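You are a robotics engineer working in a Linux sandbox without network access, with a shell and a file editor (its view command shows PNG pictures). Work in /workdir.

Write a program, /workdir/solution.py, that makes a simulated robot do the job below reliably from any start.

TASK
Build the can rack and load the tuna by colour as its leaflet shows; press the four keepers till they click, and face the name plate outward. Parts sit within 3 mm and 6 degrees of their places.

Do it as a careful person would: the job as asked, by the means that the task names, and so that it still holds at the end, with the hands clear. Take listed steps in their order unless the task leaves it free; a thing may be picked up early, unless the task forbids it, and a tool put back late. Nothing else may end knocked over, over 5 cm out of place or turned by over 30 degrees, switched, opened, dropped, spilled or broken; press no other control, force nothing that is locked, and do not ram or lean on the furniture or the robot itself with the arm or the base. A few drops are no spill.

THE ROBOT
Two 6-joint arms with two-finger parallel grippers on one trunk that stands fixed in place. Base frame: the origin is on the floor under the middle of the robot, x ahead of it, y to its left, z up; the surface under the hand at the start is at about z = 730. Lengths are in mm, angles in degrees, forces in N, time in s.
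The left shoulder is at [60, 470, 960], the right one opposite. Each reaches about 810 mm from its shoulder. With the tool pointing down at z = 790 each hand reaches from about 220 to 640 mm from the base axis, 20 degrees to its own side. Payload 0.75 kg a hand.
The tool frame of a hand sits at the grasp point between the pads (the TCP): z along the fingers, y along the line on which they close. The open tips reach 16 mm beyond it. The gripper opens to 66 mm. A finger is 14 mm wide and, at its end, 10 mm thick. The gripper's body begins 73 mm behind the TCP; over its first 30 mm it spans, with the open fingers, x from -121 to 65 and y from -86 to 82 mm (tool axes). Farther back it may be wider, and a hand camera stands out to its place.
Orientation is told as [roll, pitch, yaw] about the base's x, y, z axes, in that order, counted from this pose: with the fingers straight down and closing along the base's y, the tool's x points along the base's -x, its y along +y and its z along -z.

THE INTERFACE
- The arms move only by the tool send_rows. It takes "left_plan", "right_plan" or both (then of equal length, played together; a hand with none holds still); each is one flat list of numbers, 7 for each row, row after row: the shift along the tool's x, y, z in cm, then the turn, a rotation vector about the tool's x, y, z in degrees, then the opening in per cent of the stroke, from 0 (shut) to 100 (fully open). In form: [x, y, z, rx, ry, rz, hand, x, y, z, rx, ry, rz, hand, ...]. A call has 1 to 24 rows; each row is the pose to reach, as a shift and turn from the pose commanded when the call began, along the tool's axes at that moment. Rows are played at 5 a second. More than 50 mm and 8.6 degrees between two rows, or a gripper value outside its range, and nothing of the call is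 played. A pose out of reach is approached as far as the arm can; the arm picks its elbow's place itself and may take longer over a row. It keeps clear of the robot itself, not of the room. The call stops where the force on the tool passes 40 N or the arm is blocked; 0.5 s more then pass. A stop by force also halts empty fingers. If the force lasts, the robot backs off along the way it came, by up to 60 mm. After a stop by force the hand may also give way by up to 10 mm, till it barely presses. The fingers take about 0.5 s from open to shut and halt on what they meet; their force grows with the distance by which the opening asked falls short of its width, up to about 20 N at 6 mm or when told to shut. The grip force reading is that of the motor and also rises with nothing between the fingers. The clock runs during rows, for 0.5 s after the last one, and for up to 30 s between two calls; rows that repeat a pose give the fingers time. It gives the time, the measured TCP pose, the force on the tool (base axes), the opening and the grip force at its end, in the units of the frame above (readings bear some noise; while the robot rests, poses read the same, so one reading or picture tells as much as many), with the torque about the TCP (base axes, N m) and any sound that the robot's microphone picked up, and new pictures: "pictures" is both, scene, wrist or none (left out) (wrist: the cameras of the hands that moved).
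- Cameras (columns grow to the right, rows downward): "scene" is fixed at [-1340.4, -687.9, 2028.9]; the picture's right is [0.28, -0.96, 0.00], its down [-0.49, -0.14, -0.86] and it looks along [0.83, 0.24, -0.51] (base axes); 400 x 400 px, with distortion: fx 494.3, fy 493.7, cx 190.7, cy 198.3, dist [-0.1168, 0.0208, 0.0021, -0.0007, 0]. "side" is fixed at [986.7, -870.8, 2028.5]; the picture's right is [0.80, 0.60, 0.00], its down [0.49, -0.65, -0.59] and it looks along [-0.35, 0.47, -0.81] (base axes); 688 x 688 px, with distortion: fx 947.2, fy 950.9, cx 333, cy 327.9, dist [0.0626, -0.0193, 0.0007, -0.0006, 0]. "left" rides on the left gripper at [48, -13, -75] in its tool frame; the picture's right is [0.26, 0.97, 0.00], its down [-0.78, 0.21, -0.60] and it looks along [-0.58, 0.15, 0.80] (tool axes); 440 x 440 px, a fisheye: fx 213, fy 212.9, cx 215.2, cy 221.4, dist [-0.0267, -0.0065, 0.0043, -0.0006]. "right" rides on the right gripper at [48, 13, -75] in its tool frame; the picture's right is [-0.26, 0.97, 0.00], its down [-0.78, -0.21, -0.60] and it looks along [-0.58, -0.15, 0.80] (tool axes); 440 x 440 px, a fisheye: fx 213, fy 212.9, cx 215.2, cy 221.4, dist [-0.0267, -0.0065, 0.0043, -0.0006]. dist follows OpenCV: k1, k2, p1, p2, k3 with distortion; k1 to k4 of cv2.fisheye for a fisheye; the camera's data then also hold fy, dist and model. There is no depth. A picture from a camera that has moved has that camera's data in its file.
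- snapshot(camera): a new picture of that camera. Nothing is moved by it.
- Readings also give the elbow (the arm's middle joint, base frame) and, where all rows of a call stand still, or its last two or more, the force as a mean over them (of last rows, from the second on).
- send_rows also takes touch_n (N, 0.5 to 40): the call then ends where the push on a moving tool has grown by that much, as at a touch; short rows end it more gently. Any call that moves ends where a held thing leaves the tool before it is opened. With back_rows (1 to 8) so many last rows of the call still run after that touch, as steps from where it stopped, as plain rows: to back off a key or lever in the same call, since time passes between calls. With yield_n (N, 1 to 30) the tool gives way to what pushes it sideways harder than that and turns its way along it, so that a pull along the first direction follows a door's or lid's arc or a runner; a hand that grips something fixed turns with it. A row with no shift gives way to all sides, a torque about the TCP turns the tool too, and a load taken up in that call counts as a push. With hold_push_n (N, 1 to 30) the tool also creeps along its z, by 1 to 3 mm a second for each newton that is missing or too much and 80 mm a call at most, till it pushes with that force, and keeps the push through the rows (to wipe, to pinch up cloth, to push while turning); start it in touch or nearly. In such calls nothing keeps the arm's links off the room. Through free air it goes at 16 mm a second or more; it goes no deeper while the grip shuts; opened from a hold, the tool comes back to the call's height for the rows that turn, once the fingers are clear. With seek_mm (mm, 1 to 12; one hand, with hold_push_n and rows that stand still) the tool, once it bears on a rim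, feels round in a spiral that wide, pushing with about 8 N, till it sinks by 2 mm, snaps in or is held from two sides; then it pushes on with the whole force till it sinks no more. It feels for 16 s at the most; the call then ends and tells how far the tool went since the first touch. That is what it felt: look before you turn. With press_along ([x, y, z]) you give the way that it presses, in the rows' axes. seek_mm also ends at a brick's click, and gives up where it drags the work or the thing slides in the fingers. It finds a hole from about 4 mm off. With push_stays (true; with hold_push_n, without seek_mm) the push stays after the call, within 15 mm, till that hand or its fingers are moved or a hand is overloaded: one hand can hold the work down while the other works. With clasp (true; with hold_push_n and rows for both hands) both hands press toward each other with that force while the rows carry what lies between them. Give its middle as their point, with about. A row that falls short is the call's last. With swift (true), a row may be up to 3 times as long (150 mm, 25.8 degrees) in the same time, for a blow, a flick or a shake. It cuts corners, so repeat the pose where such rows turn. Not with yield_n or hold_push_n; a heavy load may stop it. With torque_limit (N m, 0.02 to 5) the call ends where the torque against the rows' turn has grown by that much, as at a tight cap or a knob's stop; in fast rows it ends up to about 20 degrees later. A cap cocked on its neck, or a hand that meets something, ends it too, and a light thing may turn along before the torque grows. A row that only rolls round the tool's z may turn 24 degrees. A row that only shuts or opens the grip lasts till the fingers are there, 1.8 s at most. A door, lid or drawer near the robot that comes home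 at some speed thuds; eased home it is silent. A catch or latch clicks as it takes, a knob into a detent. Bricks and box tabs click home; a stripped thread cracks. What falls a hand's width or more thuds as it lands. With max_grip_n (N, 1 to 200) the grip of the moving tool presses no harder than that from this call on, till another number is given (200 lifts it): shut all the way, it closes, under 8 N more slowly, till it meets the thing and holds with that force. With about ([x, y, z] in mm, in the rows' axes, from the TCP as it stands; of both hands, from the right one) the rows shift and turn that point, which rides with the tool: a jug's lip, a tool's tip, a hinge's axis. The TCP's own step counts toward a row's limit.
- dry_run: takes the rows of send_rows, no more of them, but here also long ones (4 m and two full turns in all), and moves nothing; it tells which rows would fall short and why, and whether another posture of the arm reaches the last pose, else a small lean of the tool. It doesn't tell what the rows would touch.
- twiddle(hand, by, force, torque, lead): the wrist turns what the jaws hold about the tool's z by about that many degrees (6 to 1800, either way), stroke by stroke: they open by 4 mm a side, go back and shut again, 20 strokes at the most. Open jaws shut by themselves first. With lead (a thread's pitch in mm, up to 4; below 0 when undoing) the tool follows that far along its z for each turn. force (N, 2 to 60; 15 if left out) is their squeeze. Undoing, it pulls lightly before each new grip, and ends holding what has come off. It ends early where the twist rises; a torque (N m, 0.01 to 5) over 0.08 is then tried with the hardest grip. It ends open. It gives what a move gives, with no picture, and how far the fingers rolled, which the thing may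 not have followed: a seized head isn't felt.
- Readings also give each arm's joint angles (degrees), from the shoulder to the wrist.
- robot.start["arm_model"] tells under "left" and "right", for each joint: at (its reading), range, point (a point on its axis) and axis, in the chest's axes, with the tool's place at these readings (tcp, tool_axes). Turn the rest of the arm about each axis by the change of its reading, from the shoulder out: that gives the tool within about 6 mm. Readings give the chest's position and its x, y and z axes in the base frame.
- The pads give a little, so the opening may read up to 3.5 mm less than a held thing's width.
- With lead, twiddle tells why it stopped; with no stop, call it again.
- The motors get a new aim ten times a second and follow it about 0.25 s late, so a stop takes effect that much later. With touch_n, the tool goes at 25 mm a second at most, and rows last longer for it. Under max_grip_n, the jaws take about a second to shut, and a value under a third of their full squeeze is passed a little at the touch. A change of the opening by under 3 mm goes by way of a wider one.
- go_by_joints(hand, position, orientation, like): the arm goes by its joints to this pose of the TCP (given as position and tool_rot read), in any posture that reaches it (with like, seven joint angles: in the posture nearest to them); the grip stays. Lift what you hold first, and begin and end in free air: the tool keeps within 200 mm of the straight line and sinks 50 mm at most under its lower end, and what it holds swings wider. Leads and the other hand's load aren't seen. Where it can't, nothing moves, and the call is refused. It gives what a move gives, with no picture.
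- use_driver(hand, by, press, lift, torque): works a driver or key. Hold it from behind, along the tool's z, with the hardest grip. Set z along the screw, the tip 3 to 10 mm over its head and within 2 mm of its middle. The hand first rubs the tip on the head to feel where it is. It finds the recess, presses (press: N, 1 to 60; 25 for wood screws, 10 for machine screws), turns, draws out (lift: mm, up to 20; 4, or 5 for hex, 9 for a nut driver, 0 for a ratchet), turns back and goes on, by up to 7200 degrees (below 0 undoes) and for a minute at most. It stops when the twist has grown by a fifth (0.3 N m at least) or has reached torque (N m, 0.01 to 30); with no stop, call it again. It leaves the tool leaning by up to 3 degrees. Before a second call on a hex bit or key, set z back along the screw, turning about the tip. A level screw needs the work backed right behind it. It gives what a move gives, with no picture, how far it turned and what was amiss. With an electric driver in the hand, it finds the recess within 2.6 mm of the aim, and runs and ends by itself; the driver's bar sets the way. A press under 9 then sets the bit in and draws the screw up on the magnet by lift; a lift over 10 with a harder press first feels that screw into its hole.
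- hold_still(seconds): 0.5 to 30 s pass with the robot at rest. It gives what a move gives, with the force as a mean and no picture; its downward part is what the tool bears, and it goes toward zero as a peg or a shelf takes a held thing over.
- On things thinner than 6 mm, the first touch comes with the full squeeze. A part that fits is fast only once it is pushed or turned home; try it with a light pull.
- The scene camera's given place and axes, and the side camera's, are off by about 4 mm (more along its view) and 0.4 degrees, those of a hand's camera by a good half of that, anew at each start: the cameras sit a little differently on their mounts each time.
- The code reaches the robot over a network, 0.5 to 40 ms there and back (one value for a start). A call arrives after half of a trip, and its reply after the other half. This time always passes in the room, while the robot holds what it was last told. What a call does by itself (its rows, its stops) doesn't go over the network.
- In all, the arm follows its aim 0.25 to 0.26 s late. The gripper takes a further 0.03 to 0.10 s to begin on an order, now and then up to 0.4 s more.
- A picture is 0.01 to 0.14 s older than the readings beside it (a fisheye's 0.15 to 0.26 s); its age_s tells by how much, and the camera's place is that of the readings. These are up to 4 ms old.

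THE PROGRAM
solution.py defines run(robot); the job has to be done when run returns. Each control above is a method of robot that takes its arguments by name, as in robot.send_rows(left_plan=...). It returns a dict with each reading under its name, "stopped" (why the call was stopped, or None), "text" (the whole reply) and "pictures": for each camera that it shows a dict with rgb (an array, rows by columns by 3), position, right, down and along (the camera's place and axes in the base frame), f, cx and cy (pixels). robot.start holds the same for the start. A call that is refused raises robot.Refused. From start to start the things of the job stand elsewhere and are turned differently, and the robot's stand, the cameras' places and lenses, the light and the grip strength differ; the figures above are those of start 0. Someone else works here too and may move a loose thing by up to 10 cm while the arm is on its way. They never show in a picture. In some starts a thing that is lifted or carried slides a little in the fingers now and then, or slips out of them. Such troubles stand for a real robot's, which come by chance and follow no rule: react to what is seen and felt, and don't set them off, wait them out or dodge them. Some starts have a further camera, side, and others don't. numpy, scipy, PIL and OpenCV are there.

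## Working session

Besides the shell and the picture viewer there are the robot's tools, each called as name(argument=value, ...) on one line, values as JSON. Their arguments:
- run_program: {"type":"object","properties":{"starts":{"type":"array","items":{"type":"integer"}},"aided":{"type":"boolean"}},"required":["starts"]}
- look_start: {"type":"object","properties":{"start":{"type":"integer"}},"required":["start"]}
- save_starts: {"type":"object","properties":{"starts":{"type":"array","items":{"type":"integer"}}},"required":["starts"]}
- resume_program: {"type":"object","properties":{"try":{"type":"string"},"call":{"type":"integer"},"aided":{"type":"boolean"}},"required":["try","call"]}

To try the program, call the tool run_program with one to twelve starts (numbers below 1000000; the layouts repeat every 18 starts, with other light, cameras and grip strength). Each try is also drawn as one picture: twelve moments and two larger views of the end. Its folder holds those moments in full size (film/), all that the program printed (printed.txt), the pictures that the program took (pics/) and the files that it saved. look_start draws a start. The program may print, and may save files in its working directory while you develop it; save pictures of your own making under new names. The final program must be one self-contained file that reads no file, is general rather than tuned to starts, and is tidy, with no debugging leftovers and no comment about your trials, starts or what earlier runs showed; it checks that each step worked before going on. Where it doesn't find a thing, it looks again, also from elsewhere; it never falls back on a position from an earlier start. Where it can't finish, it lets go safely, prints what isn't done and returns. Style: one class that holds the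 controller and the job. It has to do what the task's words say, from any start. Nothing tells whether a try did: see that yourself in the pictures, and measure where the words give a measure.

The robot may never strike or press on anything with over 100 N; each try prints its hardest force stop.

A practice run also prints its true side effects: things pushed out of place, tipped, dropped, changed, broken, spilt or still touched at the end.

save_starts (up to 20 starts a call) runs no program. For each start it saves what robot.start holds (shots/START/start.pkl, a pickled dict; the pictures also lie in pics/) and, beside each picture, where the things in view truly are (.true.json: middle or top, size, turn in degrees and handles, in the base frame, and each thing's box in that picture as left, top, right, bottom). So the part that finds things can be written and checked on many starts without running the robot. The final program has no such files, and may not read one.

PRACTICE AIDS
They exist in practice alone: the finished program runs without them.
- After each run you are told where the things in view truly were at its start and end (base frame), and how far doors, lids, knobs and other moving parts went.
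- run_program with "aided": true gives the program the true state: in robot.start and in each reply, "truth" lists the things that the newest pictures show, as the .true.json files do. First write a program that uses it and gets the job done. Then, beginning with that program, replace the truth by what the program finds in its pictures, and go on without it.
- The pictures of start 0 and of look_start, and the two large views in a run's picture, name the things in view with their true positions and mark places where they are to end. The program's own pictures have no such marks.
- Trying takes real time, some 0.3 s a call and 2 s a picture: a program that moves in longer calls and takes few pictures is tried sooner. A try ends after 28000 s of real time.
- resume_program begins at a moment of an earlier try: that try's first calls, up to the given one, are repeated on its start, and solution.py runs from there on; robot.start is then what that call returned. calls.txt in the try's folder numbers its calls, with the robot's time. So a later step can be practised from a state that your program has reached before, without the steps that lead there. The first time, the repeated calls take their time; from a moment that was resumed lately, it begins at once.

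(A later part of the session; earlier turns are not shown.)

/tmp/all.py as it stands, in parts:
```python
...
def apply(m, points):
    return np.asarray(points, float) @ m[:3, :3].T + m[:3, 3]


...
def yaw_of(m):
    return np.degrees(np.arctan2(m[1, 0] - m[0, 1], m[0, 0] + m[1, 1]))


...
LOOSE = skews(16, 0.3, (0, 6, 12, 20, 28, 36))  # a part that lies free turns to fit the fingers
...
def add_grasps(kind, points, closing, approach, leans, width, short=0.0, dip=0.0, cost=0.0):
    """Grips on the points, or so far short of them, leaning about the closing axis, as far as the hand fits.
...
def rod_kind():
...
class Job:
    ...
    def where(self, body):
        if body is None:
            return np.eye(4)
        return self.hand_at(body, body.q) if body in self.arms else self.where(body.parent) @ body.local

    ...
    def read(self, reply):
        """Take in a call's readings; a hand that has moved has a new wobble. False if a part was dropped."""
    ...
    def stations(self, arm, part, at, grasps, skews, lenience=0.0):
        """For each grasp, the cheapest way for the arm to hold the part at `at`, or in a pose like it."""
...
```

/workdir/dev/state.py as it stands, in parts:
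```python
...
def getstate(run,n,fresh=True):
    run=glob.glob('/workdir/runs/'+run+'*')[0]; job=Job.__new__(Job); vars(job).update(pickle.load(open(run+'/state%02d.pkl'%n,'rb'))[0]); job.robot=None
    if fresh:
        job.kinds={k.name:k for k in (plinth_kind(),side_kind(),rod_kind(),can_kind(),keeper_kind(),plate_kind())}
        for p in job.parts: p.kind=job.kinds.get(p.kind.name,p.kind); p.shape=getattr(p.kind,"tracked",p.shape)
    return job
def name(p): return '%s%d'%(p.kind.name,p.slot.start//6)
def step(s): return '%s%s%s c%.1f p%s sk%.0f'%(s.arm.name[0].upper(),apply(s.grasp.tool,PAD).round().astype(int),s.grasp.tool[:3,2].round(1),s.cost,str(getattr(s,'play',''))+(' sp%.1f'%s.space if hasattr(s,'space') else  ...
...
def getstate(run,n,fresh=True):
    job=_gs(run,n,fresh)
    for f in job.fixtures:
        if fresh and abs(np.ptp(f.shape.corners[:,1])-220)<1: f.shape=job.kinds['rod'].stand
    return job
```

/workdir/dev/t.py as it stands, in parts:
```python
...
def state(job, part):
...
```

```bash
cd /workdir; grep -n "SLIP" runs/026_start1875/log.txt; awk 'NR>=112 && NR<=150' runs/026_start1875/log.txt | cut -c1-170; echo ======; grep -n "SLIP" runs/026_start1840/log.txt;  grep -v look_over runs/026_start1840/log.txt | tail -130 | cut -c1-170 | head -90
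```

```text
115:141 p54   305s   TEST SLIP at (-59 -0 60) rel plinth
140 p54   297s   check L rod20 -> True share 0.73 held (0.0 0.2 -0.3 0.1 -0.0 0.1) errP (0.5 0.6 1.5) tilt 1
140 p54   297s  plan [rod20] #5rod -> [L[(0 24 -0)](0.0 -0.3 -0.9) c0.0 play, L[(0 24 -0)](0.0 -0.3 -0.9) c7.0 play6.0] 
140 p54   297s  put rod20 #5rod L[(0 24 -0)](0.0 -0.3 -0.9) c7.0 play6.0
141 p54   305s   TEST SLIP at (-59 -0 60) rel plinth
143 p54   307s   lose L -> None 
143 p54   307s   travel L (563 37 827) -> False 
143 p54   307s  inspect rod20
145 p55   310s   forget rod20 -> None 
145 p55   310s   discover view rod -> [rod25] (570 5 780)0.62
145 p55   310s  plan [rod25] #5rod -> None  [12s cpu]
145 p55   310s  plan [rod25] #5rod -> None  [13s cpu]
145 p55   310s  inspect rod25
147 p56   342s   forget rod25 -> None 
149 p57   350s   forget rod25 -> None 
149 p57   350s   forget rod25 -> None 
149 p57   350s  look_over (-110, 0) 35 0 [rod] lying
151 p58   358s  look_over (-60, -280) 10 0 [rod] lying
153 p59   362s  look_over (-120, -430) 15 0 [rod] lying
155 p60   367s  look_over (100, -420) 15 0 [rod] lying
157 p61   372s  look_over (100, -210) 15 0 [rod] lying
159 p62   378s  look_over (100, 270) 15 0 [rod] lying
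161 p63   387s  look_over (-80, 280) 10 0 [rod] lying
163 p64   392s  look_over (-110, 0) 35 0 [rod] tumbled
165 p65   399s  look_over (-60, -280) 10 0 [rod] tumbled
167 p66   407s  look_over (-120, -430) 15 0 [rod] tumbled
169 p67   415s  look_over (100, -420) 15 0 [rod] tumbled
171 p68   422s  look_over (100, -210) 15 0 [rod] tumbled
173 p69   430s  look_over (100, 270) 15 0 [rod] tumbled
175 p70   440s  look_over (-80, 280) 10 0 [rod] tumbled
177 p71   447s  look_over (-100, 0) 25 -40 [rod] lying
179 p72   454s  look_over (100, 0) 25 -40 [rod] lying
182 p73   462s  look_over (-100, -240) 25 -40 [rod] lying
184 p74   467s  look_over (100, -240) 25 -40 [rod] lying
186 p75   471s  look_over (-100, -460) 25 -40 [rod] lying
188 p76   477s  look_over (100, -460) 25 -40 [rod] lying
190 p77   481s  look_over (-100, 240) 25 -40 [rod] lying
192 p78   487s  look_over (100, 240) 25 -40 [rod] lying
194 p79   492s  look_over (-100, 440) 25 -40 [rod] lying
196 p80   498s  look_over (100, 440) 25 -40 [rod] lying
======
50: 66 p22   188s   TEST SLIP at (35 258 120) rel plinth
164:223 p75   616s   TEST SLIP at (-47 261 81) rel plinth
208:284 p97   716s   TEST SLIP at (-1 108 172) rel plinth
227 p76   621s  pick L[(0 25 0)](0.0 0.0 -1.0) c4.4 play6.0
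229 p77   630s   check L rod34 -> True share 0.76 errP (-0.6 -0.0 -1.3) tilt 135
231 p78   631s   check L rod34 -> True share 0.75 errP (-0.7 0.2 -1.3) tilt 135
233 p79   632s   check L rod34 -> True share 0.71 errP (-0.7 -0.0 -1.2) tilt 135
234 p79   633s   grab rod34 L[(0 25 0)](0.0 0.0 -1.0) c4.4 play6.0 -> True width 8.8
236 p80   635s   check L rod34 -> True share 0.70 held (-0.1 -0.3 -0.2 -0.3 -0.0 0.3) errP (-1.3 0.2 -0.3) tilt 134
236 p80   635s  plan [rod34] #2rod -> [L[(-0 25 -1)](0.0 -0.0 -1.0) c0.0 play, R[(0 25 0)](0.0 -0.3 -0.9) c3.1 play16, R[(0 25 0)](0.0 -0.3 -0.9) c2.0 play22.0] 
236 p80   635s  hand_over rod34 R[(0 25 0)](0.0 -0.3 -0.9) c3.1 play16
239 p81   642s   check L rod34 -> True share 0.74 held (-0.1 -0.5 -0.2 -0.1 0.0 0.3) errP (-1.5 -0.9 -0.7) tilt 79
241 p82   647s   check R rod34 -> True share 0.71 held (-0.1 -0.8 -0.2 0.2 -0.0 0.3) errP (-0.1 -0.5 0.5) tilt 79
243 p83   648s   check R rod34 -> True share 0.67 held (-0.0 -0.8 -0.3 0.3 -0.0 0.3) errP (-0.1 -0.3 0.2) tilt 79
245 p84   650s   check R rod34 -> True share 0.73 held (-0.0 -0.8 -0.3 0.5 -0.0 0.3) errP (-0.1 -0.3 -0.1) tilt 79
247 p84   652s   grab rod34 R[(0 25 0)](0.0 -0.3 -0.9) c3.1 play16 -> True width 8.9
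252 p85   661s   check R rod34 -> True share 0.66 held (-0.1 -0.4 0.1 -0.0 -0.0 -0.1) errP (-0.2 -1.0 0.5) tilt 79
252 p85   661s  plan [rod34] #2rod -> [R[(-0 24 -1)](-0.0 -0.3 -0.9) c0.0 play, R[(-0 24 -1)](-0.0 -0.3 -0.9) c0.1 play22.0] 
252 p85   661s  put rod34 #2rod R[(-0 24 -1)](-0.0 -0.3 -0.9) c0.1 play22.0
254 p86   666s   check R rod34 -> True share 0.69 held (-0.1 -0.7 0.1 0.1 -0.0 -0.0) vs place (-1.6 0.8 33.2)(0.3 0.0 0.1) errP (-0.3 1.0 0.1) tilt 11
256 p87   668s   check R rod34 -> True share 0.77 held (-0.0 -0.9 0.1 0.3 -0.0 -0.0) vs place (-0.3 -0.2 14.5)(0.1 0.0 -0.1) errP (-1.0 1.0 0.3) tilt 11
257 p87   673s   seat R [2] -> True left (-1.0 2.0 -0.2)F(4 2 4) push 0
258 p88   673s   check R rod34 -> True share 0.82 held (-0.0 -1.0 0.1 0.4 -0.0 -0.0) vs place (-1.1 1.9 -0.1)(0.3 -0.0 0.2) errP (-1.9 0.1 -0.2) tilt 11
260 p89   674s   check R rod34 -> True share 0.77 held (-0.0 -1.1 0.0 0.4 -0.0 -0.0) vs place (2.4 -1.9 21.0)(0.3 -0.0 -0.1) errP (0.7 0.4 -0.2) tilt 10
262 p90   676s   check R rod34 -> True share 0.70 held (-0.0 -1.1 0.0 0.5 -0.0 -0.0) vs place (0.0 2.0 21.0)(0.4 -0.0 0.3) errP (1.3 0.2 0.8) tilt 10
264 p91   677s   check R rod34 -> True share 0.77 held (-0.0 -1.1 0.0 0.5 -0.0 -0.0) vs place (-0.8 -0.4 16.6)(0.2 0.0 -0.4) errP (1.5 0.9 1.5) tilt 11
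265 p91   681s   seat R [2] -> True left (1.2 -0.1 1.0)F(1 1 4) push 0
266 p92   681s   check R rod34 -> True share 0.81 held (-0.0 -1.1 0.0 0.6 -0.0 0.0) vs place (1.1 -1.2 1.2)(0.3 -0.0 0.1) errP (1.3 1.0 1.0) tilt 11
270 p93   685s  check R rod34 -> True share 0.77 vs place (0.2 -0.9 -0.0)(-0.0 -0.0 -0.0) errP (0.4 1.3 -0.2) tilt 0
270 p93   685s  judge R rod34 -> None OK
270 p93   685s fill #3rod
270 p93   685s  plan [rod33, rod35, rod36] #3rod -> [L[(0 25 0)](0.0 -0.3 -0.9) c4.5 play6.0, L[(0 25 0)](0.0 -0.3 -0.9) c2.7 play22.0]  [9s cpu]
270 p93   685s  pick L[(0 25 0)](0.0 -0.3 -0.9) c4.5 play6.0
272 p94   699s   check L rod33 -> True share 0.75 errP (-1.1 -0.5 -0.1) tilt 0
275 p95   701s   check L rod33 -> True share 0.66 errP (-1.0 -0.6 -0.2) tilt 0
279 p96   704s   check L rod33 -> True share 0.71 errP (-1.0 -0.7 -0.4) tilt 0
280 p96   705s   grab rod33 L[(0 25 0)](0.0 -0.3 -0.9) c4.5 play6.0 -> True width 9.0
282 p97   707s   check L rod33 -> True share 0.88 held (-0.1 0.5 -0.7 0.1 0.0 -0.0) errP (-0.2 -0.7 -0.5) tilt 0
282 p97   707s  plan [rod33] #3rod -> [L[(-0 24 -0)](-0.0 -0.3 -0.9) c0.0 play, L[(-0 24 -0)](-0.0 -0.3 -0.9) c0.9 play22.0] 
282 p97   707s  put rod33 #3rod L[(-0 24 -0)](-0.0 -0.3 -0.9) c0.9 play22.0
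284 p97   716s   TEST SLIP at (-1 108 172) rel plinth
286 p97   719s   lose L -> None 
286 p97   719s   travel L (602 -31 866) -> False 
286 p97   719s  inspect rod33
288 p98   723s   forget rod33 -> None 
290 p99   734s   forget rod33 -> None 
292 p100  740s   forget rod33 -> None 
294 p101  748s   forget rod33 -> None 
297 p102  758s   forget rod33 -> None 
297 p102  758s   forget rod33 -> None 
297 p102  758s  plan [rod35, rod36] #3rod -> [L[(0 25 0)](0.0 -0.3 -0.9) c5.0 play6.0, L[(0 25 0)](0.0 -0.3 -0.9) c2.8 play22.0]  [12s cpu]
297 p102  758s  pick L[(0 25 0)](0.0 -0.3 -0.9) c5.0 play6.0
299 p103  780s   check L rod36 -> True share 0.68 errP (-1.0 -0.6 -0.5) tilt 3
302 p104  782s   check L rod36 -> True share 0.61 errP (-0.6 -0.7 -0.4) tilt 3
304 p105  784s   check L rod36 -> True share 0.72 errP (-0.5 -0.7 -0.5) tilt 3
305 p105  785s   grab rod36 L[(0 25 0)](0.0 -0.3 -0.9) c5.0 play6.0 -> True width 8.9
307 p106  787s   check L rod36 -> True share 0.76 held (-0.1 1.2 0.6 0.2 0.0 0.1) errP (-0.4 -1.1 -1.2) tilt 3
307 p106  787s  plan [rod36] #3rod -> [L[(-0 26 1)](0.0 -0.3 -0.9) c0.0 play, L[(-0 26 1)](0.0 -0.3 -0.9) c0.7 play22.0] 
307 p106  787s  put rod36 #3rod L[(-0 26 1)](0.0 -0.3 -0.9) c0.7 play22.0
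309 p107  792s   check L rod36 -> True share 0.66 held (-0.1 0.1 0.6 -1.8 -0.0 0.2) vs place (-1.7 -1.1 31.4)(1.2 -0.0 1.4) errP (-0.5 0.9 -0.6) tilt 54
311 p108  794s   check L rod36 -> True share 0.68 held (-0.1 0.1 0.6 -1.7 0.1 0.3) vs place (1.8 1.2 15.7)(-0.0 -0.0 0.1) errP (0.0 0.2 -0.3) tilt 55
312 p108  798s   seat L [2] -> True left (-0.4 -1.5 -0.0)F(-5 6 4) push 0
313 p109  798s   check L rod36 -> True share 0.79 held (-0.1 0.2 0.7 -1.6 0.1 0.3) vs place (-0.3 -1.6 0.0)(0.1 -0.0 -0.2) errP (-0.1 0.4 -0.0) tilt 54
315 p110  799s   check L rod36 -> True share 0.63 held (-0.1 0.2 0.7 -1.6 0.1 0.3) vs place (1.2 0.4 17.2)(-0.2 -0.0 0.2) errP (-0.6 0.4 0.2) tilt 54
316 p110  803s   seat L [2] -> True left (0.2 0.6 0.1)F(-4 6 5) push 0
317 p111  803s   check L rod36 -> True share 0.84 held (-0.1 0.2 0.7 -1.6 0.1 0.3) vs place (-0.0 1.3 -0.1)(0.1 0.0 -0.0) errP (0.1 0.3 -0.1) tilt 54
319 p112  805s   check L rod36 -> True share 0.79 held (-0.1 0.3 0.8 -1.5 0.1 0.3) vs place (0.6 -0.8 16.3)(0.1 0.0 -0.0) errP (-0.2 0.2 0.2) tilt 54
320 p112  809s   seat L [2] -> True left (-0.7 -0.7 -0.2)F(-5 8 3) push 0
321 p113  809s   check L rod36 -> True share 0.84 held (-0.1 0.4 0.8 -1.5 0.1 0.3) vs place (0.5 -1.4 1.1)(-0.0 -0.0 -0.1) errP (0.7 0.5 1.1) tilt 54 MISSrod34
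325 p114  814s  check L rod36 -> True share 0.65 vs place (0.4 -1.4 -0.1)(0.1 -0.0 0.2) errP (0.6 0.6 -0.1) tilt 54
325 p114  814s  judge L rod36 -> None OK
325 p114  814s fill #4rod
325 p114  814s  plan [rod35] #4rod -> [L[(0 25 0)](0.0 -0.3 -0.9) c5.4 play6.0, L[(0 25 0)](0.0 -0.3 -0.9) c3.3 play22.0] 
325 p114  814s  pick L[(0 25 0)](0.0 -0.3 -0.9) c5.4 play6.0
328 p115  827s   check L rod35 -> True share 0.77 errP (-1.3 0.3 -0.4) tilt 0
331 p116  829s   check L rod35 -> True share 0.77 errP (-1.2 0.4 -0.4) tilt 0
335 p117  832s   check L rod35 -> True share 0.66 errP (-1.2 0.5 -0.4) tilt 0
337 p117  834s   grab rod35 L[(0 25 0)](0.0 -0.3 -0.9) c5.4 play6.0 -> True width 8.7
339 p118  836s   check L rod35 -> True share 0.79 held (-0.1 -0.9 -0.2 -0.1 -0.0 -0.0) errP (-0.4 0.2 -0.5) tilt 1
339 p118  836s  plan [rod35] #4rod -> [L[(-0 26 -1)](-0.0 -0.3 -0.9) c0.0 play, L[(-0 26 -1)](-0.0 -0.3 -0.9) c1.4 play15.0] 
339 p118  836s  put rod35 #4rod L[(-0 26 -1)](-0.0 -0.3 -0.9) c1.4 play15.0
342 p119  847s   check L rod35 -> True share 0.68 held (-0.1 -0.8 -0.2 -0.1 -0.0 0.0) vs place (0.4 1.2 32.9)(0.2 -0.0 0.1) errP (-0.5 0.1 -0.1) tilt 41
344 p120  849s   check L rod35 -> True share 0.85 held (-0.1 -0.8 -0.2 -0.1 0.0 0.1) vs place (0.3 0.5 17.2)(0.0 -0.0 0.1) errP (0.4 0.4 0.3) tilt 41
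345 p120  853s   seat L [2] -> True left (-0.0 -1.0 0.9)F(-5 7 3) push 0
346 p121  853s   check L rod35 -> True share 0.86 held (-0.1 -0.8 -0.2 -0.1 0.0 0.2) vs place (-0.5 -1.2 1.0)(-0.0 -0.0 -0.1) errP (-0.4 -0.2 0.1) tilt 41
348 p122  855s   check L rod35 -> True share 0.81 held (-0.2 -0.8 -0.2 -0.1 0.0 0.2) vs place (-0.3 -0.2 18.1)(-0.1 -0.0 -0.2) errP (-0.2 -0.3 0.2) tilt 41
349 p122  859s   seat L [2] -> True left (0.6 -0.8 1.1)F(-5 4 3) push 0
350 p123  859s   check L rod35 -> True share 0.89 held (-0.2 -0.8 -0.2 -0.1 0.0 0.2) vs place (0.6 -0.1 1.4)(-0.2 -0.0 0.1) errP (-0.3 -0.2 0.4) tilt 41
354 p124  864s  check L rod35 -> True share 0.75 vs place (0.9 0.2 -0.7)(0.1 -0.0 -0.0) errP (-0.1 0.2 -0.6) tilt 45
354 p124  864s  judge L rod35 -> None OK
354 p124  864s fill #5rod
421 p156 1040s   Traceback (most recent call last):
  File "solution.py", line 2194, in run
```

```bash
cd /workdir; cat src/j2_drive.py; cat dev/cand.py; cat dev/va.py
```

```text
    # ------------------------------------------------------------ driving the arms

    def listen(self, reply):
        """Count the clicks; after a pop, any of the keepers may have come loose."""
        for line in reply['text'].splitlines():
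            if line.startswith('heard'):
                self.clicks += 'snap' in line or 'click' in line
                for place in self.places if 'pop' in line else ():
                    place.unlatched = place.name == 'keeper'

    def read(self, reply):
        """Take in a call's readings; a hand that has moved has a new wobble. False if a part was dropped."""
        self.listen(reply)
        for arm in self.arms:
            q = angles(arm, tool_pose(reply, arm.name))
            moved_by = np.abs(q - arm.q).max()
            if moved_by > 0.3:
                kept = 0.9 * np.exp(-moved_by / 40)
                arm.local = nudged(np.eye(4), kept * gap(arm.local, np.eye(4)))
                self.cov[arm.slot] *= kept
                self.cov[:, arm.slot] *= kept
                self.cov[arm.slot, arm.slot] += np.diag(WOBBLE ** 2) * (1 - kept ** 2)
            arm.q, arm.width, arm.readings = q, reply[arm.name + '_width'], reply[arm.name + '_joint angles']
        emptied = [arm for arm in self.arms if arm.load and arm.grip == 0 and arm.width < 0.4 * arm.load.width]
        for arm in emptied:
            self.lose(arm)
        return not emptied

    def aim_for(self, arm, q, push):
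        """What to command so that the joints read q while the tool pushes with this force."""
        sag, play = lag(arm, q)
        tool = chain(arm, q)[0]
        if arm.load:
            sag = sag + give(arm, q, -arm.load.kind.weight * Z, apply(tool @ arm.load.local, arm.load.kind.centre))
        return chain(arm, q - sag + arm.way * play + arm.trim + give(arm, q, push, apply(tool, PAD)))[0]

    def synchronise(self, arm):
        """Rows count from the pose last commanded, which is unknown at the start and after a stop."""
        arm.way = np.zeros(6)
        aim = self.aim_for(arm, arm.q, 0 * Z)
        told = Rotation.from_matrix(aim[:3, :3] @ DOWN).as_euler('xyz', degrees=True)
        with contextlib.suppress(self.robot.Refused):
            reply = self.robot.go_by_joints(hand=arm.name, position=aim[:3, 3].tolist(), orientation=told.tolist(),
                                            like=list(arm.readings))
            arm.in_step = not reply['stopped']
            self.read(reply)
        arm.aim = aim if arm.in_step else chain(arm, arm.q)[0]

    def play(self, arm, aims):
        """Send tool poses as rows, long steps in parts. False if a call was stopped, fell short or dropped a part."""
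        aims = [aim for a, b in zip([arm.aim, *aims], aims) for aim in between(a, b, 48, 8.3)]
        for first in range(0, len(aims), 24):
            batch = aims[first:first + 24]
            steps, arm.aim = [inv(arm.aim) @ aim for aim in batch], batch[-1]
            rows = [float(x) for step in steps for x in (*step[:3, 3] / 10, *turn_vector(step), 100 * arm.grip / OPEN)]
            reply = self.robot.send_rows(**{arm.name + '_plan': rows})
            halted = reply['stopped'] or 'out of reach' in reply['text']
            arm.in_step = arm.in_step and not halted
            if not self.read(reply) or halted:
                return False
        return True

    def drive(self, arm, path, pushes=None):
        """Go through these readings of the joints, allowing for sag and friction. Free moves trim that allowance.

        A nearly straight arm trails its rows and dips, so there it is given more of them.
        """
        if not arm.in_step:
            self.synchronise(arm)
        if not all(usable(q) for q in path) or np.abs(np.diff([arm.q, *path], axis=0)).max() > 40:
            return False
        before = now = arm.q
        aims = []
        for last, q, push in zip([arm.q, *path], path, np.zeros((len(path), 3)) if pushes is None else pushes):
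            moving = np.abs(q - now) > 0.04
            arm.way, now = np.where(moving, np.sign(q - now), arm.way), np.where(moving, q, now)
            rows = 1 + int(abs(q[2] - last[2]) / 2.5) * (min(q[2], last[2]) < 28)
            aims += [self.aim_for(arm, stop, push) for stop in np.linspace(last, q, rows + 1)[1:]]
        if not self.play(arm, aims + aims[-1:]):
            return False
        if pushes is not None:
            return True
        if np.abs(path[-1] - arm.q).max() > 4:
            arm.in_step = False
            return False
        followed = (arm.q - before) * arm.way > 0.1
        arm.trim += followed * np.clip(path[-1] - arm.q, -0.5, 0.5) * (0.15, 0.25, 0.25, 0.1, 0.1, 0.1)
        return True

    def glide(self, arm, tool, speed=12.0):
        """Take the tool to this pose on a straight line, by `speed` mm a row."""
        return self.drive(arm, [self.joints(arm, stop) for stop in between(self.where(arm), tool, speed, speed / 3)])

    def set_grip(self, arm, width):
        arm.grip = min(width, OPEN)
        if not arm.in_step:
            self.synchronise(arm)
        self.play(arm, [arm.aim] * 2)

    def balls(self, arm, q, width):
        """Balls that fill the hand and the forearm."""
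        tool, origins, _ = chain(arm, q + arm.offsets)
        forearm = np.column_stack([origins[2] + np.outer(np.arange(6) / 5, origins[4] - origins[2]), np.full(6, 42)])
        return np.vstack([moved(tool @ arm.local, hand_balls(round(width))), forearm])

    def laden_balls(self, arm, q):
        balls = self.balls(arm, q, arm.width)
        if arm.load:
            balls = np.vstack([balls, moved(self.hand_at(arm, q) @ arm.load.local, arm.load.kind.balls)])
        return balls

    def roomy(self, arm, tool):
        """Whether the arm reaches this pose with room to spare round the hand and its load."""
        q = self.joints(arm, tool)
        return strain(q, 3.0) < np.inf and room(self.laden_balls(arm, q), self.things()) > 10

    def route(self, arm, goal):
        """Corners of a free way through joint space, or None. It keeps high above the mat if it can."""
        things, other = self.things(), np.vstack([self.laden_balls(self.other(arm), self.other(arm).q), self.clutter()])
        up = np.array([0, -1, 0.3, 0, 0, 0])

        def spaces(q):
            balls = self.laden_balls(arm, q)
            return np.array([room(balls, things), 0.6 * apart(balls, other),
                             min(balls[:, 2] - balls[:, 3]) - TABLE - 75])

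        def free(corners, heeded):
            if any(strain(q, 3.0) == np.inf for q in corners[1:-1]):
                return False
            path = paced(arm, corners, 18)
            gone = 14.0 * np.arange(len(path))[:, None]
            needed = np.minimum(22, np.minimum(ends[0] + 0.15 * gone, ends[1] + 0.15 * gone[::-1]) - 3)
            return all((spaces(path[k]) > needed[k])[:heeded].all() for k in self.random.permutation(len(path)))

        def retreats(q):
            stops = [self.joints(arm, self.hand_at(arm, q) @ pose(-back * Z)) for back in (50, 100)]
            stops += [q + by * up for by in (6, 12, 20, 32)]
            return [[]] + [[stop] for stop in stops if np.abs(stop - q).max() < 45]

        ends = spaces(arm.q), spaces(goal)
        vias = [a + b for a, b in itertools.product(retreats(arm.q), retreats(goal))]
        vias += [[(arm.q + goal) / 2 + by * up] for by in (6, 12, 20, 32)]
        vias.sort(key=lambda via: len(paced(arm, [arm.q, *via, goal], 31)))
        vias += [[q + 15 * up + self.random.normal(size=6) * (12, 10, 15, 15, 15, 15) for q in (arm.q, goal)]
                 for _ in range(60)]
        ways = [[arm.q, *via, goal] for via in vias]
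        return next((way for heeded, count in ((3, 40), (2, None)) for way in ways[:count] if free(way, heeded)), None)

    def travel(self, arm, tool, park_other=True):
        """Take the tool to this pose through free air."""
        goal, other = self.joints(arm, tool), self.other(arm)
        if not usable(goal):
            return False
        if park_other and apart(self.laden_balls(arm, goal), self.laden_balls(other, other.q)) < 90:
            self.park(other)
        corners = self.route(arm, goal)
        if corners is None and park_other and self.park(other):
            corners = self.route(arm, goal)
        return corners is not None and self.drive(arm, paced(arm, corners, 31))

    def park(self, arm):
        tool = pose((400, 400 * arm.side, 1010), DOWN)
        return np.abs(self.joints(arm, tool) - arm.q).max() < 5 or self.travel(arm, tool, False)

    def settle(self, arm, tool, within, there=False):
        """Go to the pose, unless nearly `there`, and again while the fingertips rest farther than this from it."""
        for attempt in range(3):
            if (attempt or there) and np.linalg.norm(apply(self.where(arm), PAD) - apply(tool, PAD)) < within:
                break
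            if not self.glide(arm, tool):
                return False
        return True
def explain(job,view,kn,way='standing',top=6,rests=None,doubt=None):
    kind=job.kinds[kn]; camera=job.camera(view.arm); screens=job.screens(view.arm,None); tumbled=way=='tumbled'; doubt=doubt or ((10,7) if tumbled else kind.doubt)
    root=np.kron(np.eye(2),camera[:3,:3].T)*np.r_[4,4,doubt[0],doubt[1],doubt[1],150/kind.shape.radius]
    if kind.shape.look=='dark': view=masked(view,[(job.mat.kind.rim,inv(camera)@job.where(job.mat))])
    unknown=masked(view,[(p.shape,inv(camera)@job.where(p)) for p in job.parts if p.kind.grasps and not p.lost]); out=[]
    floor=functools.partial(job.floor,anywhere=way!='standing')
    for r,rest in enumerate(kind.rests):
        if (way=='standing' and r) or (tumbled and kind.stand and not r): continue
        for rough,twin in itertools.product(sweep(unknown,kind.shape,rest,camera,floor,2*kind.count+8,tumbled),kind.twins):
            rough=rough@twin; at=inv(camera)@rough; stand=[(kind.stand,at)] if kind.stand and r==0 else []
            f=fit_shape(view,kind.shape,at,root@root.T,screens+stand)
            if f.seen: out.append((f.merit,f,r,rough,job.taken(kind,rough),in_view(view,kind.shape,at,screens),label_colour(view,kind,f.at,screens+stand) if kind.colours else ''))
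    out.sort(key=lambda o:-o[0]); P=inv(job.where(job.plinth))
    for m,f,r,rough,tk,iv,col in out[:top]: print('  rest',r,(P@camera@f.at)[:3,3].round(),'yaw %.0f merit %.2f seen %.0f paint %.2f weakest %.2f'%(yaw_of(rough),m,f.seen,f.paint,f.weakest),'taken' if tk else '','' if f.whole else 'part','view %.2f'%iv,col)
    return out
# python dev/va.py RUN pic,pic.. : all fits of these pictures
exec(open('/workdir/dev/tools.py').read())
exec(open('/workdir/dev/vo.py').read().split("if __name__")[0].split("\n",2)[2])
OBS,view=getobs(sys.argv[1]); ims=[]; sc=float(os.environ.get('S',1.5))
for n in map(int,sys.argv[2].split(',')):
    v=view(n); v.rgb=v.rgb.clip(0,255); best={}
    for o in OBS:
        if o.pic==n and (o.tag not in best or o.fit.merit>best[o.tag].fit.merit): best[o.tag]=o
    print(n,' '.join('%s %.2f/%.0f%s'%(t,o.fit.merit,o.fit.seen,(v.camera[:3,:3]@gap(o.fit.at,o.at)[:3]).round().astype(int)) for t,o in best.items() if o.fit.seen>30))
    im=draw(v,[],sc,mask=False)
    for k,o in enumerate(best.values()):
        rows=visible(v,o.shape,o.fit.at,o.others)
        for p in project(v,apply(o.fit.at,rows[:,0])) if len(rows) else (): cv2.circle(im,tuple((((p+.5)*sc-.5)*16).round().astype(int)),12,(0,0,255) if o.fit.merit>.45 and o.fit.seen>60 else (255,255,0),-1,cv2.LINE_AA,4)
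    cv2.putText(im,str(n),(5,18),0,.6,(255,255,255),2); ims.append(im)
w=min(int(os.environ.get('W',2)),len(ims)); ims+=[ims[0]*0]*(-len(ims)%w)
cv2.imwrite('/workdir/v/a.png',np.vstack([np.hstack(ims[k:k+w]) for k in range(0,len(ims),w)]))
```

```bash
cd /workdir; ls runs/026_start1840/film runs/026_start1840/p | head -30; python - <<'E'
import cv2,glob,numpy as np
ims=[]
for r,ns in (('1840',(98,99,100)),('1875',(55,56,85))):
    files=sorted(f for f in glob.glob('/workdir/runs/026_start%s/p/*.png'%r) if not f.split('/')[-1].startswith('000'))
    ims.append(np.hstack([cv2.imread(files[n-1]) for n in ns]))
cv2.imwrite('/workdir/v/a.png',np.vstack(ims))
E
```

```text
runs/026_start1840/film:
00_0s.png
01_41s.png
02_74s.png
03_112s.png
04_144s.png
05_186s.png
06_314s.png
07_422s.png
08_539s.png
09_676s.png
10_842s.png
11_1040s.png

runs/026_start1840/p:
000_left.json
000_left.png
000_right.json
000_right.png
000_scene.json
000_scene.png
000_side.json
000_side.png
006_right.json
006_right.png
009_right.json
009_right.png
012_right.json
012_right.png
015_right.json
```

View /workdir/v/a.png

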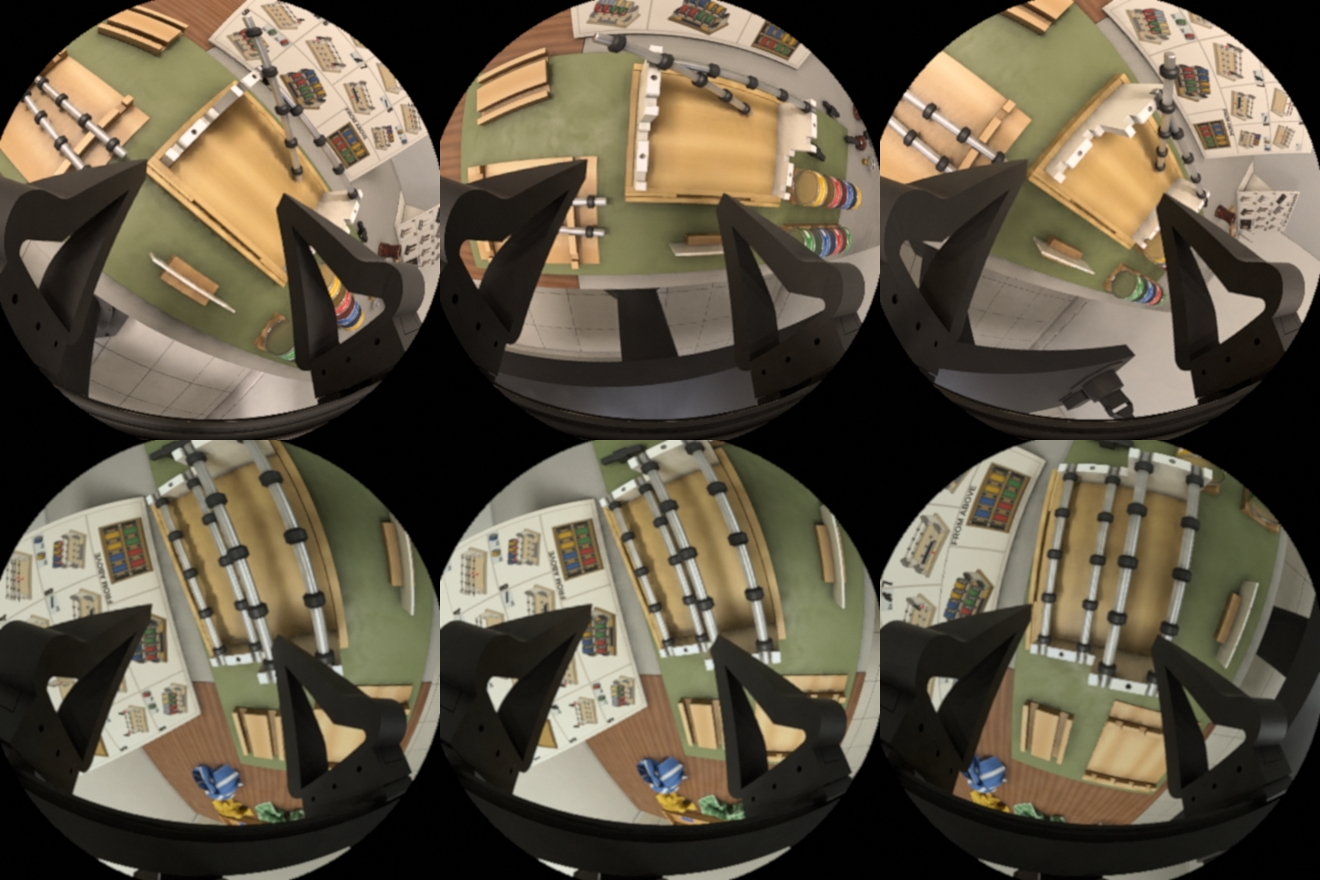

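```bash
cd /workdir; awk '/^def sweep/,/^def [a-r]|^def [t-z]/' src/c_view.py | head -80; grep -n "^def " src/c_view.py; grep -n -A14 "SLIP" runs/026_start1841/log.txt | tail -40 | cut -c1-170
```

```text
def sweep(view, shape, rest, camera, floor, count, tumbled):
    """Rough poses, best first, in which the shape may rest like this in the view; if tumbled, aslant on other things.

    Edge pixels are paired with level edges of the shape at random, and the best pairings are improved.
    A guess is a row of x and y (where it shows against the ground), yaw, two tilts and a lift.
    `floor` gives the height of the ground at places, and nan where no part is looked for.
    """
    random, (eye, top) = np.random.default_rng(0), np.split(camera[:3, 3], [2])
    _, _, clear, value = cv2.split(channel(view, shape.look))
    value = cv2.GaussianBlur(value, (0, 0), 1.2)
    slope = np.dstack([cv2.Scharr(value, cv2.CV_32F, *d) / 32 for d in ((1, 0), (0, 1))])
    strong = view.free & (np.linalg.norm(slope, axis=2) > clear)
    pixels, normals = np.argwhere(strong)[:, ::-1], unit(slope[strong])
    sights = rays(view, np.stack([pixels, pixels + normals[:, ::-1] * (1, -1)], 1)) @ camera[:3, :3].T
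    sights = sights[painted(view, shape.look, pixels + 1.5 * normals) & (sights[:, 0, 2] < -0.7)]
    sights = sights[..., :2] / -sights[..., 2:]
    sights = sights[np.isfinite(floor(eye + sights[:, 0] * (top - TABLE - 30)))] @ (1, 1j)
    if len(sights) == 0:
        return []

    def laid(guesses):
        ats, ground = turns(guesses[:, 2:3] * Z) @ turns(guesses[:, 3:] * (1, 1, 0)), floor(guesses)
        ats[:, 2, 3] = ground + np.abs(guesses[:, 5])
        ats[:, :2, 3] = eye + (guesses[:, :2] - eye) * ((top - ats[:, 2, 3]) / (top - ground))[:, None]
        return ats

    edges, inward = resting_edges(shape, rest, random)
    number = 40000 if tumbled else 5000
    chosen, sights = random.choice(np.flatnonzero(inward), number), sights[random.integers(len(sights), size=number)]
    tilt = tumbled * random.normal(size=(number, 3)) * (13, 13, 0)
    lift = tumbled * (random.exponential(20, number) + 60 * (random.random(number) < 0.25))
    lift -= np.minimum(0, turns(tilt)[:, 2, :3] @ apply(rest, shape.corners).T).min(axis=1)
    point = np.einsum('nij,nj->ni', turns(tilt)[:, :3, :3], edges[chosen, 0])
    heading, depth = np.exp(1j * np.angle((sights[:, 1] - sights[:, 0]) * -1j / inward[chosen])), top - TABLE - 8
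    place = (sights[:, 0] * (depth - lift - point[:, 2]) - (point @ (1, 1j, 0)) * heading) * depth / (depth - lift)
    tried = np.column_stack([eye + np.c_[place.real, place.imag], np.angle(heading, deg=True), tilt[:, :2], lift])
    image, swing = np.dstack([value, 5 * clear, view.free.astype(np.float32)]), 150 / shape.radius
    steps = np.array([2, 2, swing, *(tumbled * np.array([3, 3, 5]))])
    for width, keep in [(2.0, 150), (1.2, 100)] * tumbled + [(2.0, 60), (1.2, 40), (0.6, 25), (0.0, count)]:
        score = np.concatenate([contrast(view, shape.look, image, edges[:96], camera, laid(tried[k:k + 5000]))
                                for k in range(0, len(tried), 5000)])
        order = np.argsort(-score)[:1500]
        order = order[distinct(tried[order] * (1, 1, 0.3 / swing, 0.3, 0.3, 0.3), 8 if width else 14, keep)]
        best = tried[order]
        tried = np.vstack([best, np.repeat(best, 30, axis=0) + random.normal(size=(30 * len(best), 6)) * width * steps])
    return list(laid(best)[score[order] > 0.3] @ rest)


def resting_edges(shape, rest, random):
11:def new_view(picture):
21:def lens(view, angle):
26:def project(view, points):
32:def rays(view, pixels):
40:def sample(image, pixels):
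45:def cells(view, pixels):
50:def channel(view, look):
63:def painted(view, look, pixels):
71:def bare(view, points):
78:def label_colour(view, kind, at, others):
94:def edge_maps(view, look, blur):
110:def visible(view, shape, at, others):
133:def linearise(view, rows, at):
145:def offsets(view, look, pixel, normal, signed, reach):
163:def likely_poses(view, look, rows, at, root):
190:def distinct(ranked, apart, count):
199:def refine(view, shape, at, prior, stiff, others):
228:def fit_shape(view, shape, at, cov, others=()):
236:def in_view(view, shape, at, others):
242:def masked(view, things):
250:def sweep(view, shape, rest, camera, floor, count, tumbled):
298:def resting_edges(shape, rest, random):
314:def contrast(view, look, image, edges, camera, ats):
39: 42 p18   138s   TEST SLIP at (34 278 53) rel plinth
40- 44 p18   140s   lose L -> None 
41- 44 p18   140s   travel L (464 34 950) -> False 
42- 44 p18   140s  inspect side21
43- 46 p19   144s   forget side21 -> None 
44- 46 p19   144s   discover view side -> [side27] (574 215 765)0.78
45- 46 p19   144s  plan [side27] #0side -> [L[(-39 5 21)](0.0 -1.0 0.0) c5.4 play22.0, R[(14 0 42)](0.0 0.0 -1.0) c5.3 play16, R[(14 0 42)](0.0 0.0 -1.0) c0.8 play22.0] 
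46- 46 p19   144s  pick L[(-39 5 21)](0.0 -1.0 0.0) c5.4 play22.0
47- 48 p20   156s   check L side27 -> True share 0.95 errP (6.2 -0.6 -0.0) tilt 85
48- 50 p21   158s   check L side27 -> True share 0.95 errP (6.4 -0.8 -0.1) tilt 85
49- 52 p22   159s   check L side27 -> True share 0.92 errP (6.4 -0.6 -0.1) tilt 85
50- 53 p22   161s   grab side27 L[(-39 5 21)](0.0 -1.0 0.0) c5.4 play22.0 -> True width 41.7
51- 55 p23   163s   check L side27 -> True share 0.90 held (-0.1 -0.2 0.2 0.4 0.1 -0.2) errP (7.0 -0.6 -0.7) tilt 85
52- 55 p23   163s  plan [side27] #0side -> [L[(-40 5 21)](0.0 -1.0 -0.0) c0.0 play, R[(14 0 42)](0.0 0.0 -1.0) c5.4 play16, R[(14 0 42)](0.0 0.0 -1.0) c0.8 play22.0] 
53- 55 p23   163s  hand_over side27 R[(14 0 42)](0.0 0.0 -1.0) c5.4 play16
--
109:128 p51   317s   TEST SLIP at (-33 252 159) rel plinth
110-129 p51   319s   !! send_rows None ['heard: thud']
111-130 p51   320s   lose L -> None 
112-130 p51   320s   travel L (553 -33 865) -> False 
113-130 p51   320s  inspect rod20
114-132 p52   323s   forget rod20 -> None 
115-134 p53   331s   forget rod20 -> None 
116-134 p53   331s   discover view rod -> [rod28] (545 185 751)0.66
117-134 p53   331s  plan [rod28] #3rod -> None  [23s cpu]
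118-134 p53   331s  plan [rod23, rod26, rod28] #3rod -> [L[(0 25 0)](0.0 -0.3 -0.9) c4.3 play6.0, L[(0 25 0)](0.0 -0.3 -0.9) c2.0 play22.0]  [20s cpu]
119-134 p53   331s  pick L[(0 25 0)](0.0 -0.3 -0.9) c4.3 play6.0
120-136 p54   364s   check L rod23 -> True share 0.76 errP (6.4 3.8 0.1) tilt 0
121-138 p55   365s   check L rod23 -> True share 0.70 errP (6.7 3.9 0.1) tilt 0
122-141 p56   368s   check L rod23 -> True share 0.61 errP (6.6 4.1 0.2) tilt 0
123-142 p56   369s   grab rod23 L[(0 25 0)](0.0 -0.3 -0.9) c4.3 play6.0 -> True width 8.7
```

```bash
cd /workdir; grep -l "lose " runs/0{15,16,17,18,19,20,21,22,23,24,25}*/log.txt 2>/dev/null | while read f; do echo "== $f"; grep -B3 -A1 " lose " $f | cut -c1-150; done 2>/dev/null | head -90
```

```text
== runs/015_start130/log.txt
 92 p33   265s   check L rod25 -> True share 0.76 errP (-1.1 -0.6 0.2) tilt 0
 94 p34   267s   check L rod25 -> True share 0.73 errP (-1.3 -0.5 0.2) tilt 0
 95 p34   268s   grab rod25 L[(0 25 0)](0.0 0.0 -1.0) c3.0 play22.0 -> True width 8.9
 96 p34   269s   lose L -> None 
 96 p34   269s   glide L (412 205 794) -> False 
== runs/015_start138/log.txt
346 p131  903s   check R keeper29 -> True share 0.56
350 p131  908s   grab keeper29 R[(0 0 3)](-0.3 0.0 -1.0) c8.8 play6.0 -> True width 16.7
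351 p131  909s   !! send_rows stopped in row 4 (right hand): the held thing left the tool; the commanded pose is now the measured one []
351 p131  909s   lose R -> None 
351 p131  909s   glide R (653 -234 806) -> False 
== runs/016_start146/log.txt
123 p43   393s  plan [rod26] #4rod -> [L[(-0 25 -0)](0.0 -0.6 -0.8) c0.0 play, L[(-0 25 -0)](0.0 -0.6 -0.8) c2.2 play6.0] 
123 p43   393s  put rod26 #4rod L[(-0 25 -0)](0.0 -0.6 -0.8) c2.2 play6.0
124 p43   398s   !! send_rows stopped in row 8 (left hand): the held thing left the tool; the commanded pose is now the measured one []
124 p43   398s   lose L -> None 
124 p43   398s   travel L (524 -80 819) -> False 
== runs/016_start159/log.txt
 44 p19   204s  plan [side20] #0side -> [L[(39 0 69)](-0.3 0.0 -1.0) c0.0 play, R[(14 0 42)](0.7 0.0 -0.7) c5.2 play16, R[(14 0 42)](0.7 0.0 -0.7) c1.
 44 p19   204s  hand_over side20 R[(14 0 42)](0.7 0.0 -0.7) c5.2 play16
 45 p19   207s   !! send_rows stopped in row 7 (left hand): the held thing left the tool; the commanded pose is now the measured one []
 45 p19   207s   lose L -> None 
 45 p19   207s   travel L (401 34 954) -> False 
== runs/017_start165/log.txt
 99 p40   371s  plan [rod20] #2rod -> [L[(-0 26 -1)](0.0 -0.0 -1.0) c0.0 play, L[(-0 26 -1)](0.0 -0.0 -1.0) c0.0 play22.0] 
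 99 p40   371s  put rod20 #2rod L[(-0 26 -1)](0.0 -0.0 -1.0) c0.0 play22.0
101 p40   381s   !! send_rows stopped in row 9 (left hand): the held thing left the tool; the commanded pose is now the measured one []
101 p40   381s   lose L -> None 
101 p40   381s   travel L (439 19 867) -> False 
== runs/017_start183/log.txt
178 p72   544s   check L rod26 -> True share 0.75 errP (2.4 0.2 0.7) tilt 0
182 p72   549s   grab rod26 L[(0 75 0)](0.0 -0.3 -0.9) c9.9 play6.0 -> True width 8.5
183 p72   550s   !! send_rows stopped in row 6 (left hand): the held thing left the tool; the commanded pose is now the measured one []
183 p72   550s   lose L -> None 
183 p72   550s   glide L (311 212 809) -> False 
--
201 p77   585s  plan [rod27] #5rod -> [L[(0 82 14)](-0.0 -0.5 -0.9) c0.0 play, L[(0 82 14)](-0.0 -0.5 -0.9) c3.1 play22.0] 
201 p77   585s  put rod27 #5rod L[(0 82 14)](-0.0 -0.5 -0.9) c3.1 play22.0
203 p77   596s   !! send_rows stopped in row 10 (left hand): the held thing left the tool; the commanded pose is now the measured one []
203 p77   596s   lose L -> None 
203 p77   596s   travel L (557 93 834) -> False 
== runs/018_start1803/log.txt
388 p149 1006s   check L plate6 -> True share 0.64 held (-0.9 2.0 0.1 -0.1 -0.6 0.4) errP (0.4 1.7 3.5) tilt 97
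391 p150 1008s   check L plate6 -> True share 0.64 held (-0.8 2.0 0.1 -0.1 -0.5 0.4) errP (0.6 1.5 3.2) tilt 97
392 p150 1010s   !! send_rows stopped in row 2 (right hand): the held thing left the tool; the commanded pose is now the measured one []
392 p150 1010s   lose R -> None 
392 p150 1010s   grab plate6 L[(0 -54 30)](0.0 0.6 -0.8) c5.8 play16 -> True width 1.9
== runs/023_start1805/log.txt
106 p39   344s  plan [rod25] #2rod -> [L[(0 25 -0)](0.0 -0.3 -0.9) c0.0 play, L[(0 25 -0)](0.0 -0.3 -0.9) c1.1 play22.0] 
106 p39   344s  put rod25 #2rod L[(0 25 -0)](0.0 -0.3 -0.9) c1.1 play22.0
108 p39   352s   !! send_rows stopped in row 11 (left hand): the held thing left the tool; the commanded pose is now the measured one []
108 p39   352s   lose L -> None 
108 p39   352s   travel L (599 -35 865) -> False 
== runs/024_start1809/log.txt
 75 p27   284s   check R rod23 -> True share 0.81 errP (0.4 -0.4 -0.5) tilt 0
 79 p28   287s   check R rod23 -> True share 0.69 errP (0.6 -0.3 -0.4) tilt 0
 83 p28   292s   grab rod23 R[(0 25 0)](0.0 -0.6 -0.8) c4.9 play6.0 -> True width 8.8
 84 p28   293s   lose R -> None 
 84 p28   293s   glide R (351 150 799) -> False 
== runs/024_start1811/log.txt
204 p86   873s   check L rod23 -> True share 0.64 errP (-0.5 0.6 0.6) tilt 0
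206 p87   875s   check L rod23 -> True share 0.69 errP (-0.5 0.8 0.6) tilt 0
207 p87   877s   grab rod23 L[(0 25 0)](0.0 0.0 -1.0) c3.4 play22.0 -> True width 8.8
208 p87   878s   lose L -> None 
208 p87   878s   glide L (347 314 799) -> False 
== runs/024_start1813/log.txt
104 p36   332s  plan [rod19] #3rod -> [L[(-0 24 -0)](0.0 -0.6 -0.8) c0.0 play, L[(-0 24 -0)](0.0 -0.6 -0.8) c0.5 play22.0] 
104 p36   332s  put rod19 #3rod L[(-0 24 -0)](0.0 -0.6 -0.8) c0.5 play22.0
106 p36   340s   !! send_rows stopped in row 8 (left hand): the held thing left the tool; the commanded pose is now the measured one []
106 p36   340s   lose L -> None 
106 p36   340s   travel L (555 -69 864) -> False 
== runs/025_start1835/log.txt
148 p54   369s  plan [rod27] #5rod -> [L[(0 25 -1)](0.0 -0.3 -0.9) c0.0 play, L[(0 25 -1)](0.0 -0.3 -0.9) c0.7 play22.0] 
148 p54   369s  put rod27 #5rod L[(0 25 -1)](0.0 -0.3 -0.9) c0.7 play22.0
149 p54   372s   !! send_rows stopped in row 7 (left hand): the held thing left the tool; the commanded pose is now the measured one []
149 p54   372s   lose L -> None 
149 p54   372s   travel L (473 -76 821) -> False 
```

```bash
cd /workdir; cat > /tmp/a.py <<'E'
exec(open('/workdir/dev/state.py').read())
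job=getstate('026_start1841',5)
for p in job.parts: 
    if p.kind.name in('rod','side','plinth'): print(name(p),job.where(p)[:3,3].round(),'yaw %.0f'%yaw_of(job.where(p)),p.place and p.place.number,p.failures,p.lost,p.handled)
for f in job.fixtures:
    c=apply(job.where(f),f.shape.corners); 
    if c[:,1].min()>100: print('fix',c.min(0).round(),c.max(0).round())
rod=[p for p in job.parts if p.kind.name=='rod' and not p.place][0]
at=job.where(rod); print(at.round(2))
things=job.things(rod)
for y in (-112,-75,-25,25,75,112):
    for lean in (-30,0,30):
        k=rod_kind(); k.grasps=[]; add_grasps(k,[y*Y],X,-Z,[lean],10)
        for arm in job.arms:
            s=job.stations(arm,rod,at,k.grasps,LOOSE,3.0) if k.grasps else []
            if s: print(y,lean,[step(x) for x in s])
E
python /tmp/a.py; python - <<'E'
import cv2,glob,numpy as np
files=sorted(f for f in glob.glob('/workdir/runs/026_start1841/p/*.png') if not f.split('/')[-1].startswith('000'))
cv2.imwrite('/workdir/v/a.png',cv2.resize(np.hstack([cv2.imread(files[n-1]) for n in (52,53)]),None,fx=1.5,fy=1.5))
E
```

```text
plinth4 [536. -64. 762.] yaw -1 None 0 False False
side22 [542.  48. 749.] yaw -1 1 0 False True
rod23 [554. -63. 829.] yaw -1 3 0 False True
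rod24 [602. -64. 829.] yaw -1 2 0 False True
rod26 [525. -64. 785.] yaw -1 4 0 False True
side27 [ 537. -176.  750.] yaw -1 0 0 False True
rod28 [545. 186. 751.] yaw 178 None 1 False True
fix [457. 109. 739.] [512. 330. 760.]
fix [550. 163. 741.] [592. 268. 760.]
fix [602. 162. 741.] [645. 267. 758.]
fix [337. 112. 740.] [392. 333. 760.]
fix [377. 110. 740.] [432. 332. 760.]
fix [417. 110. 740.] [471. 331. 760.]
[[ -1.    -0.03   0.   545.01]
 [  0.03  -1.     0.   185.56]
 [ -0.     0.     1.   750.87]
 [  0.     0.     0.     1.  ]]
```

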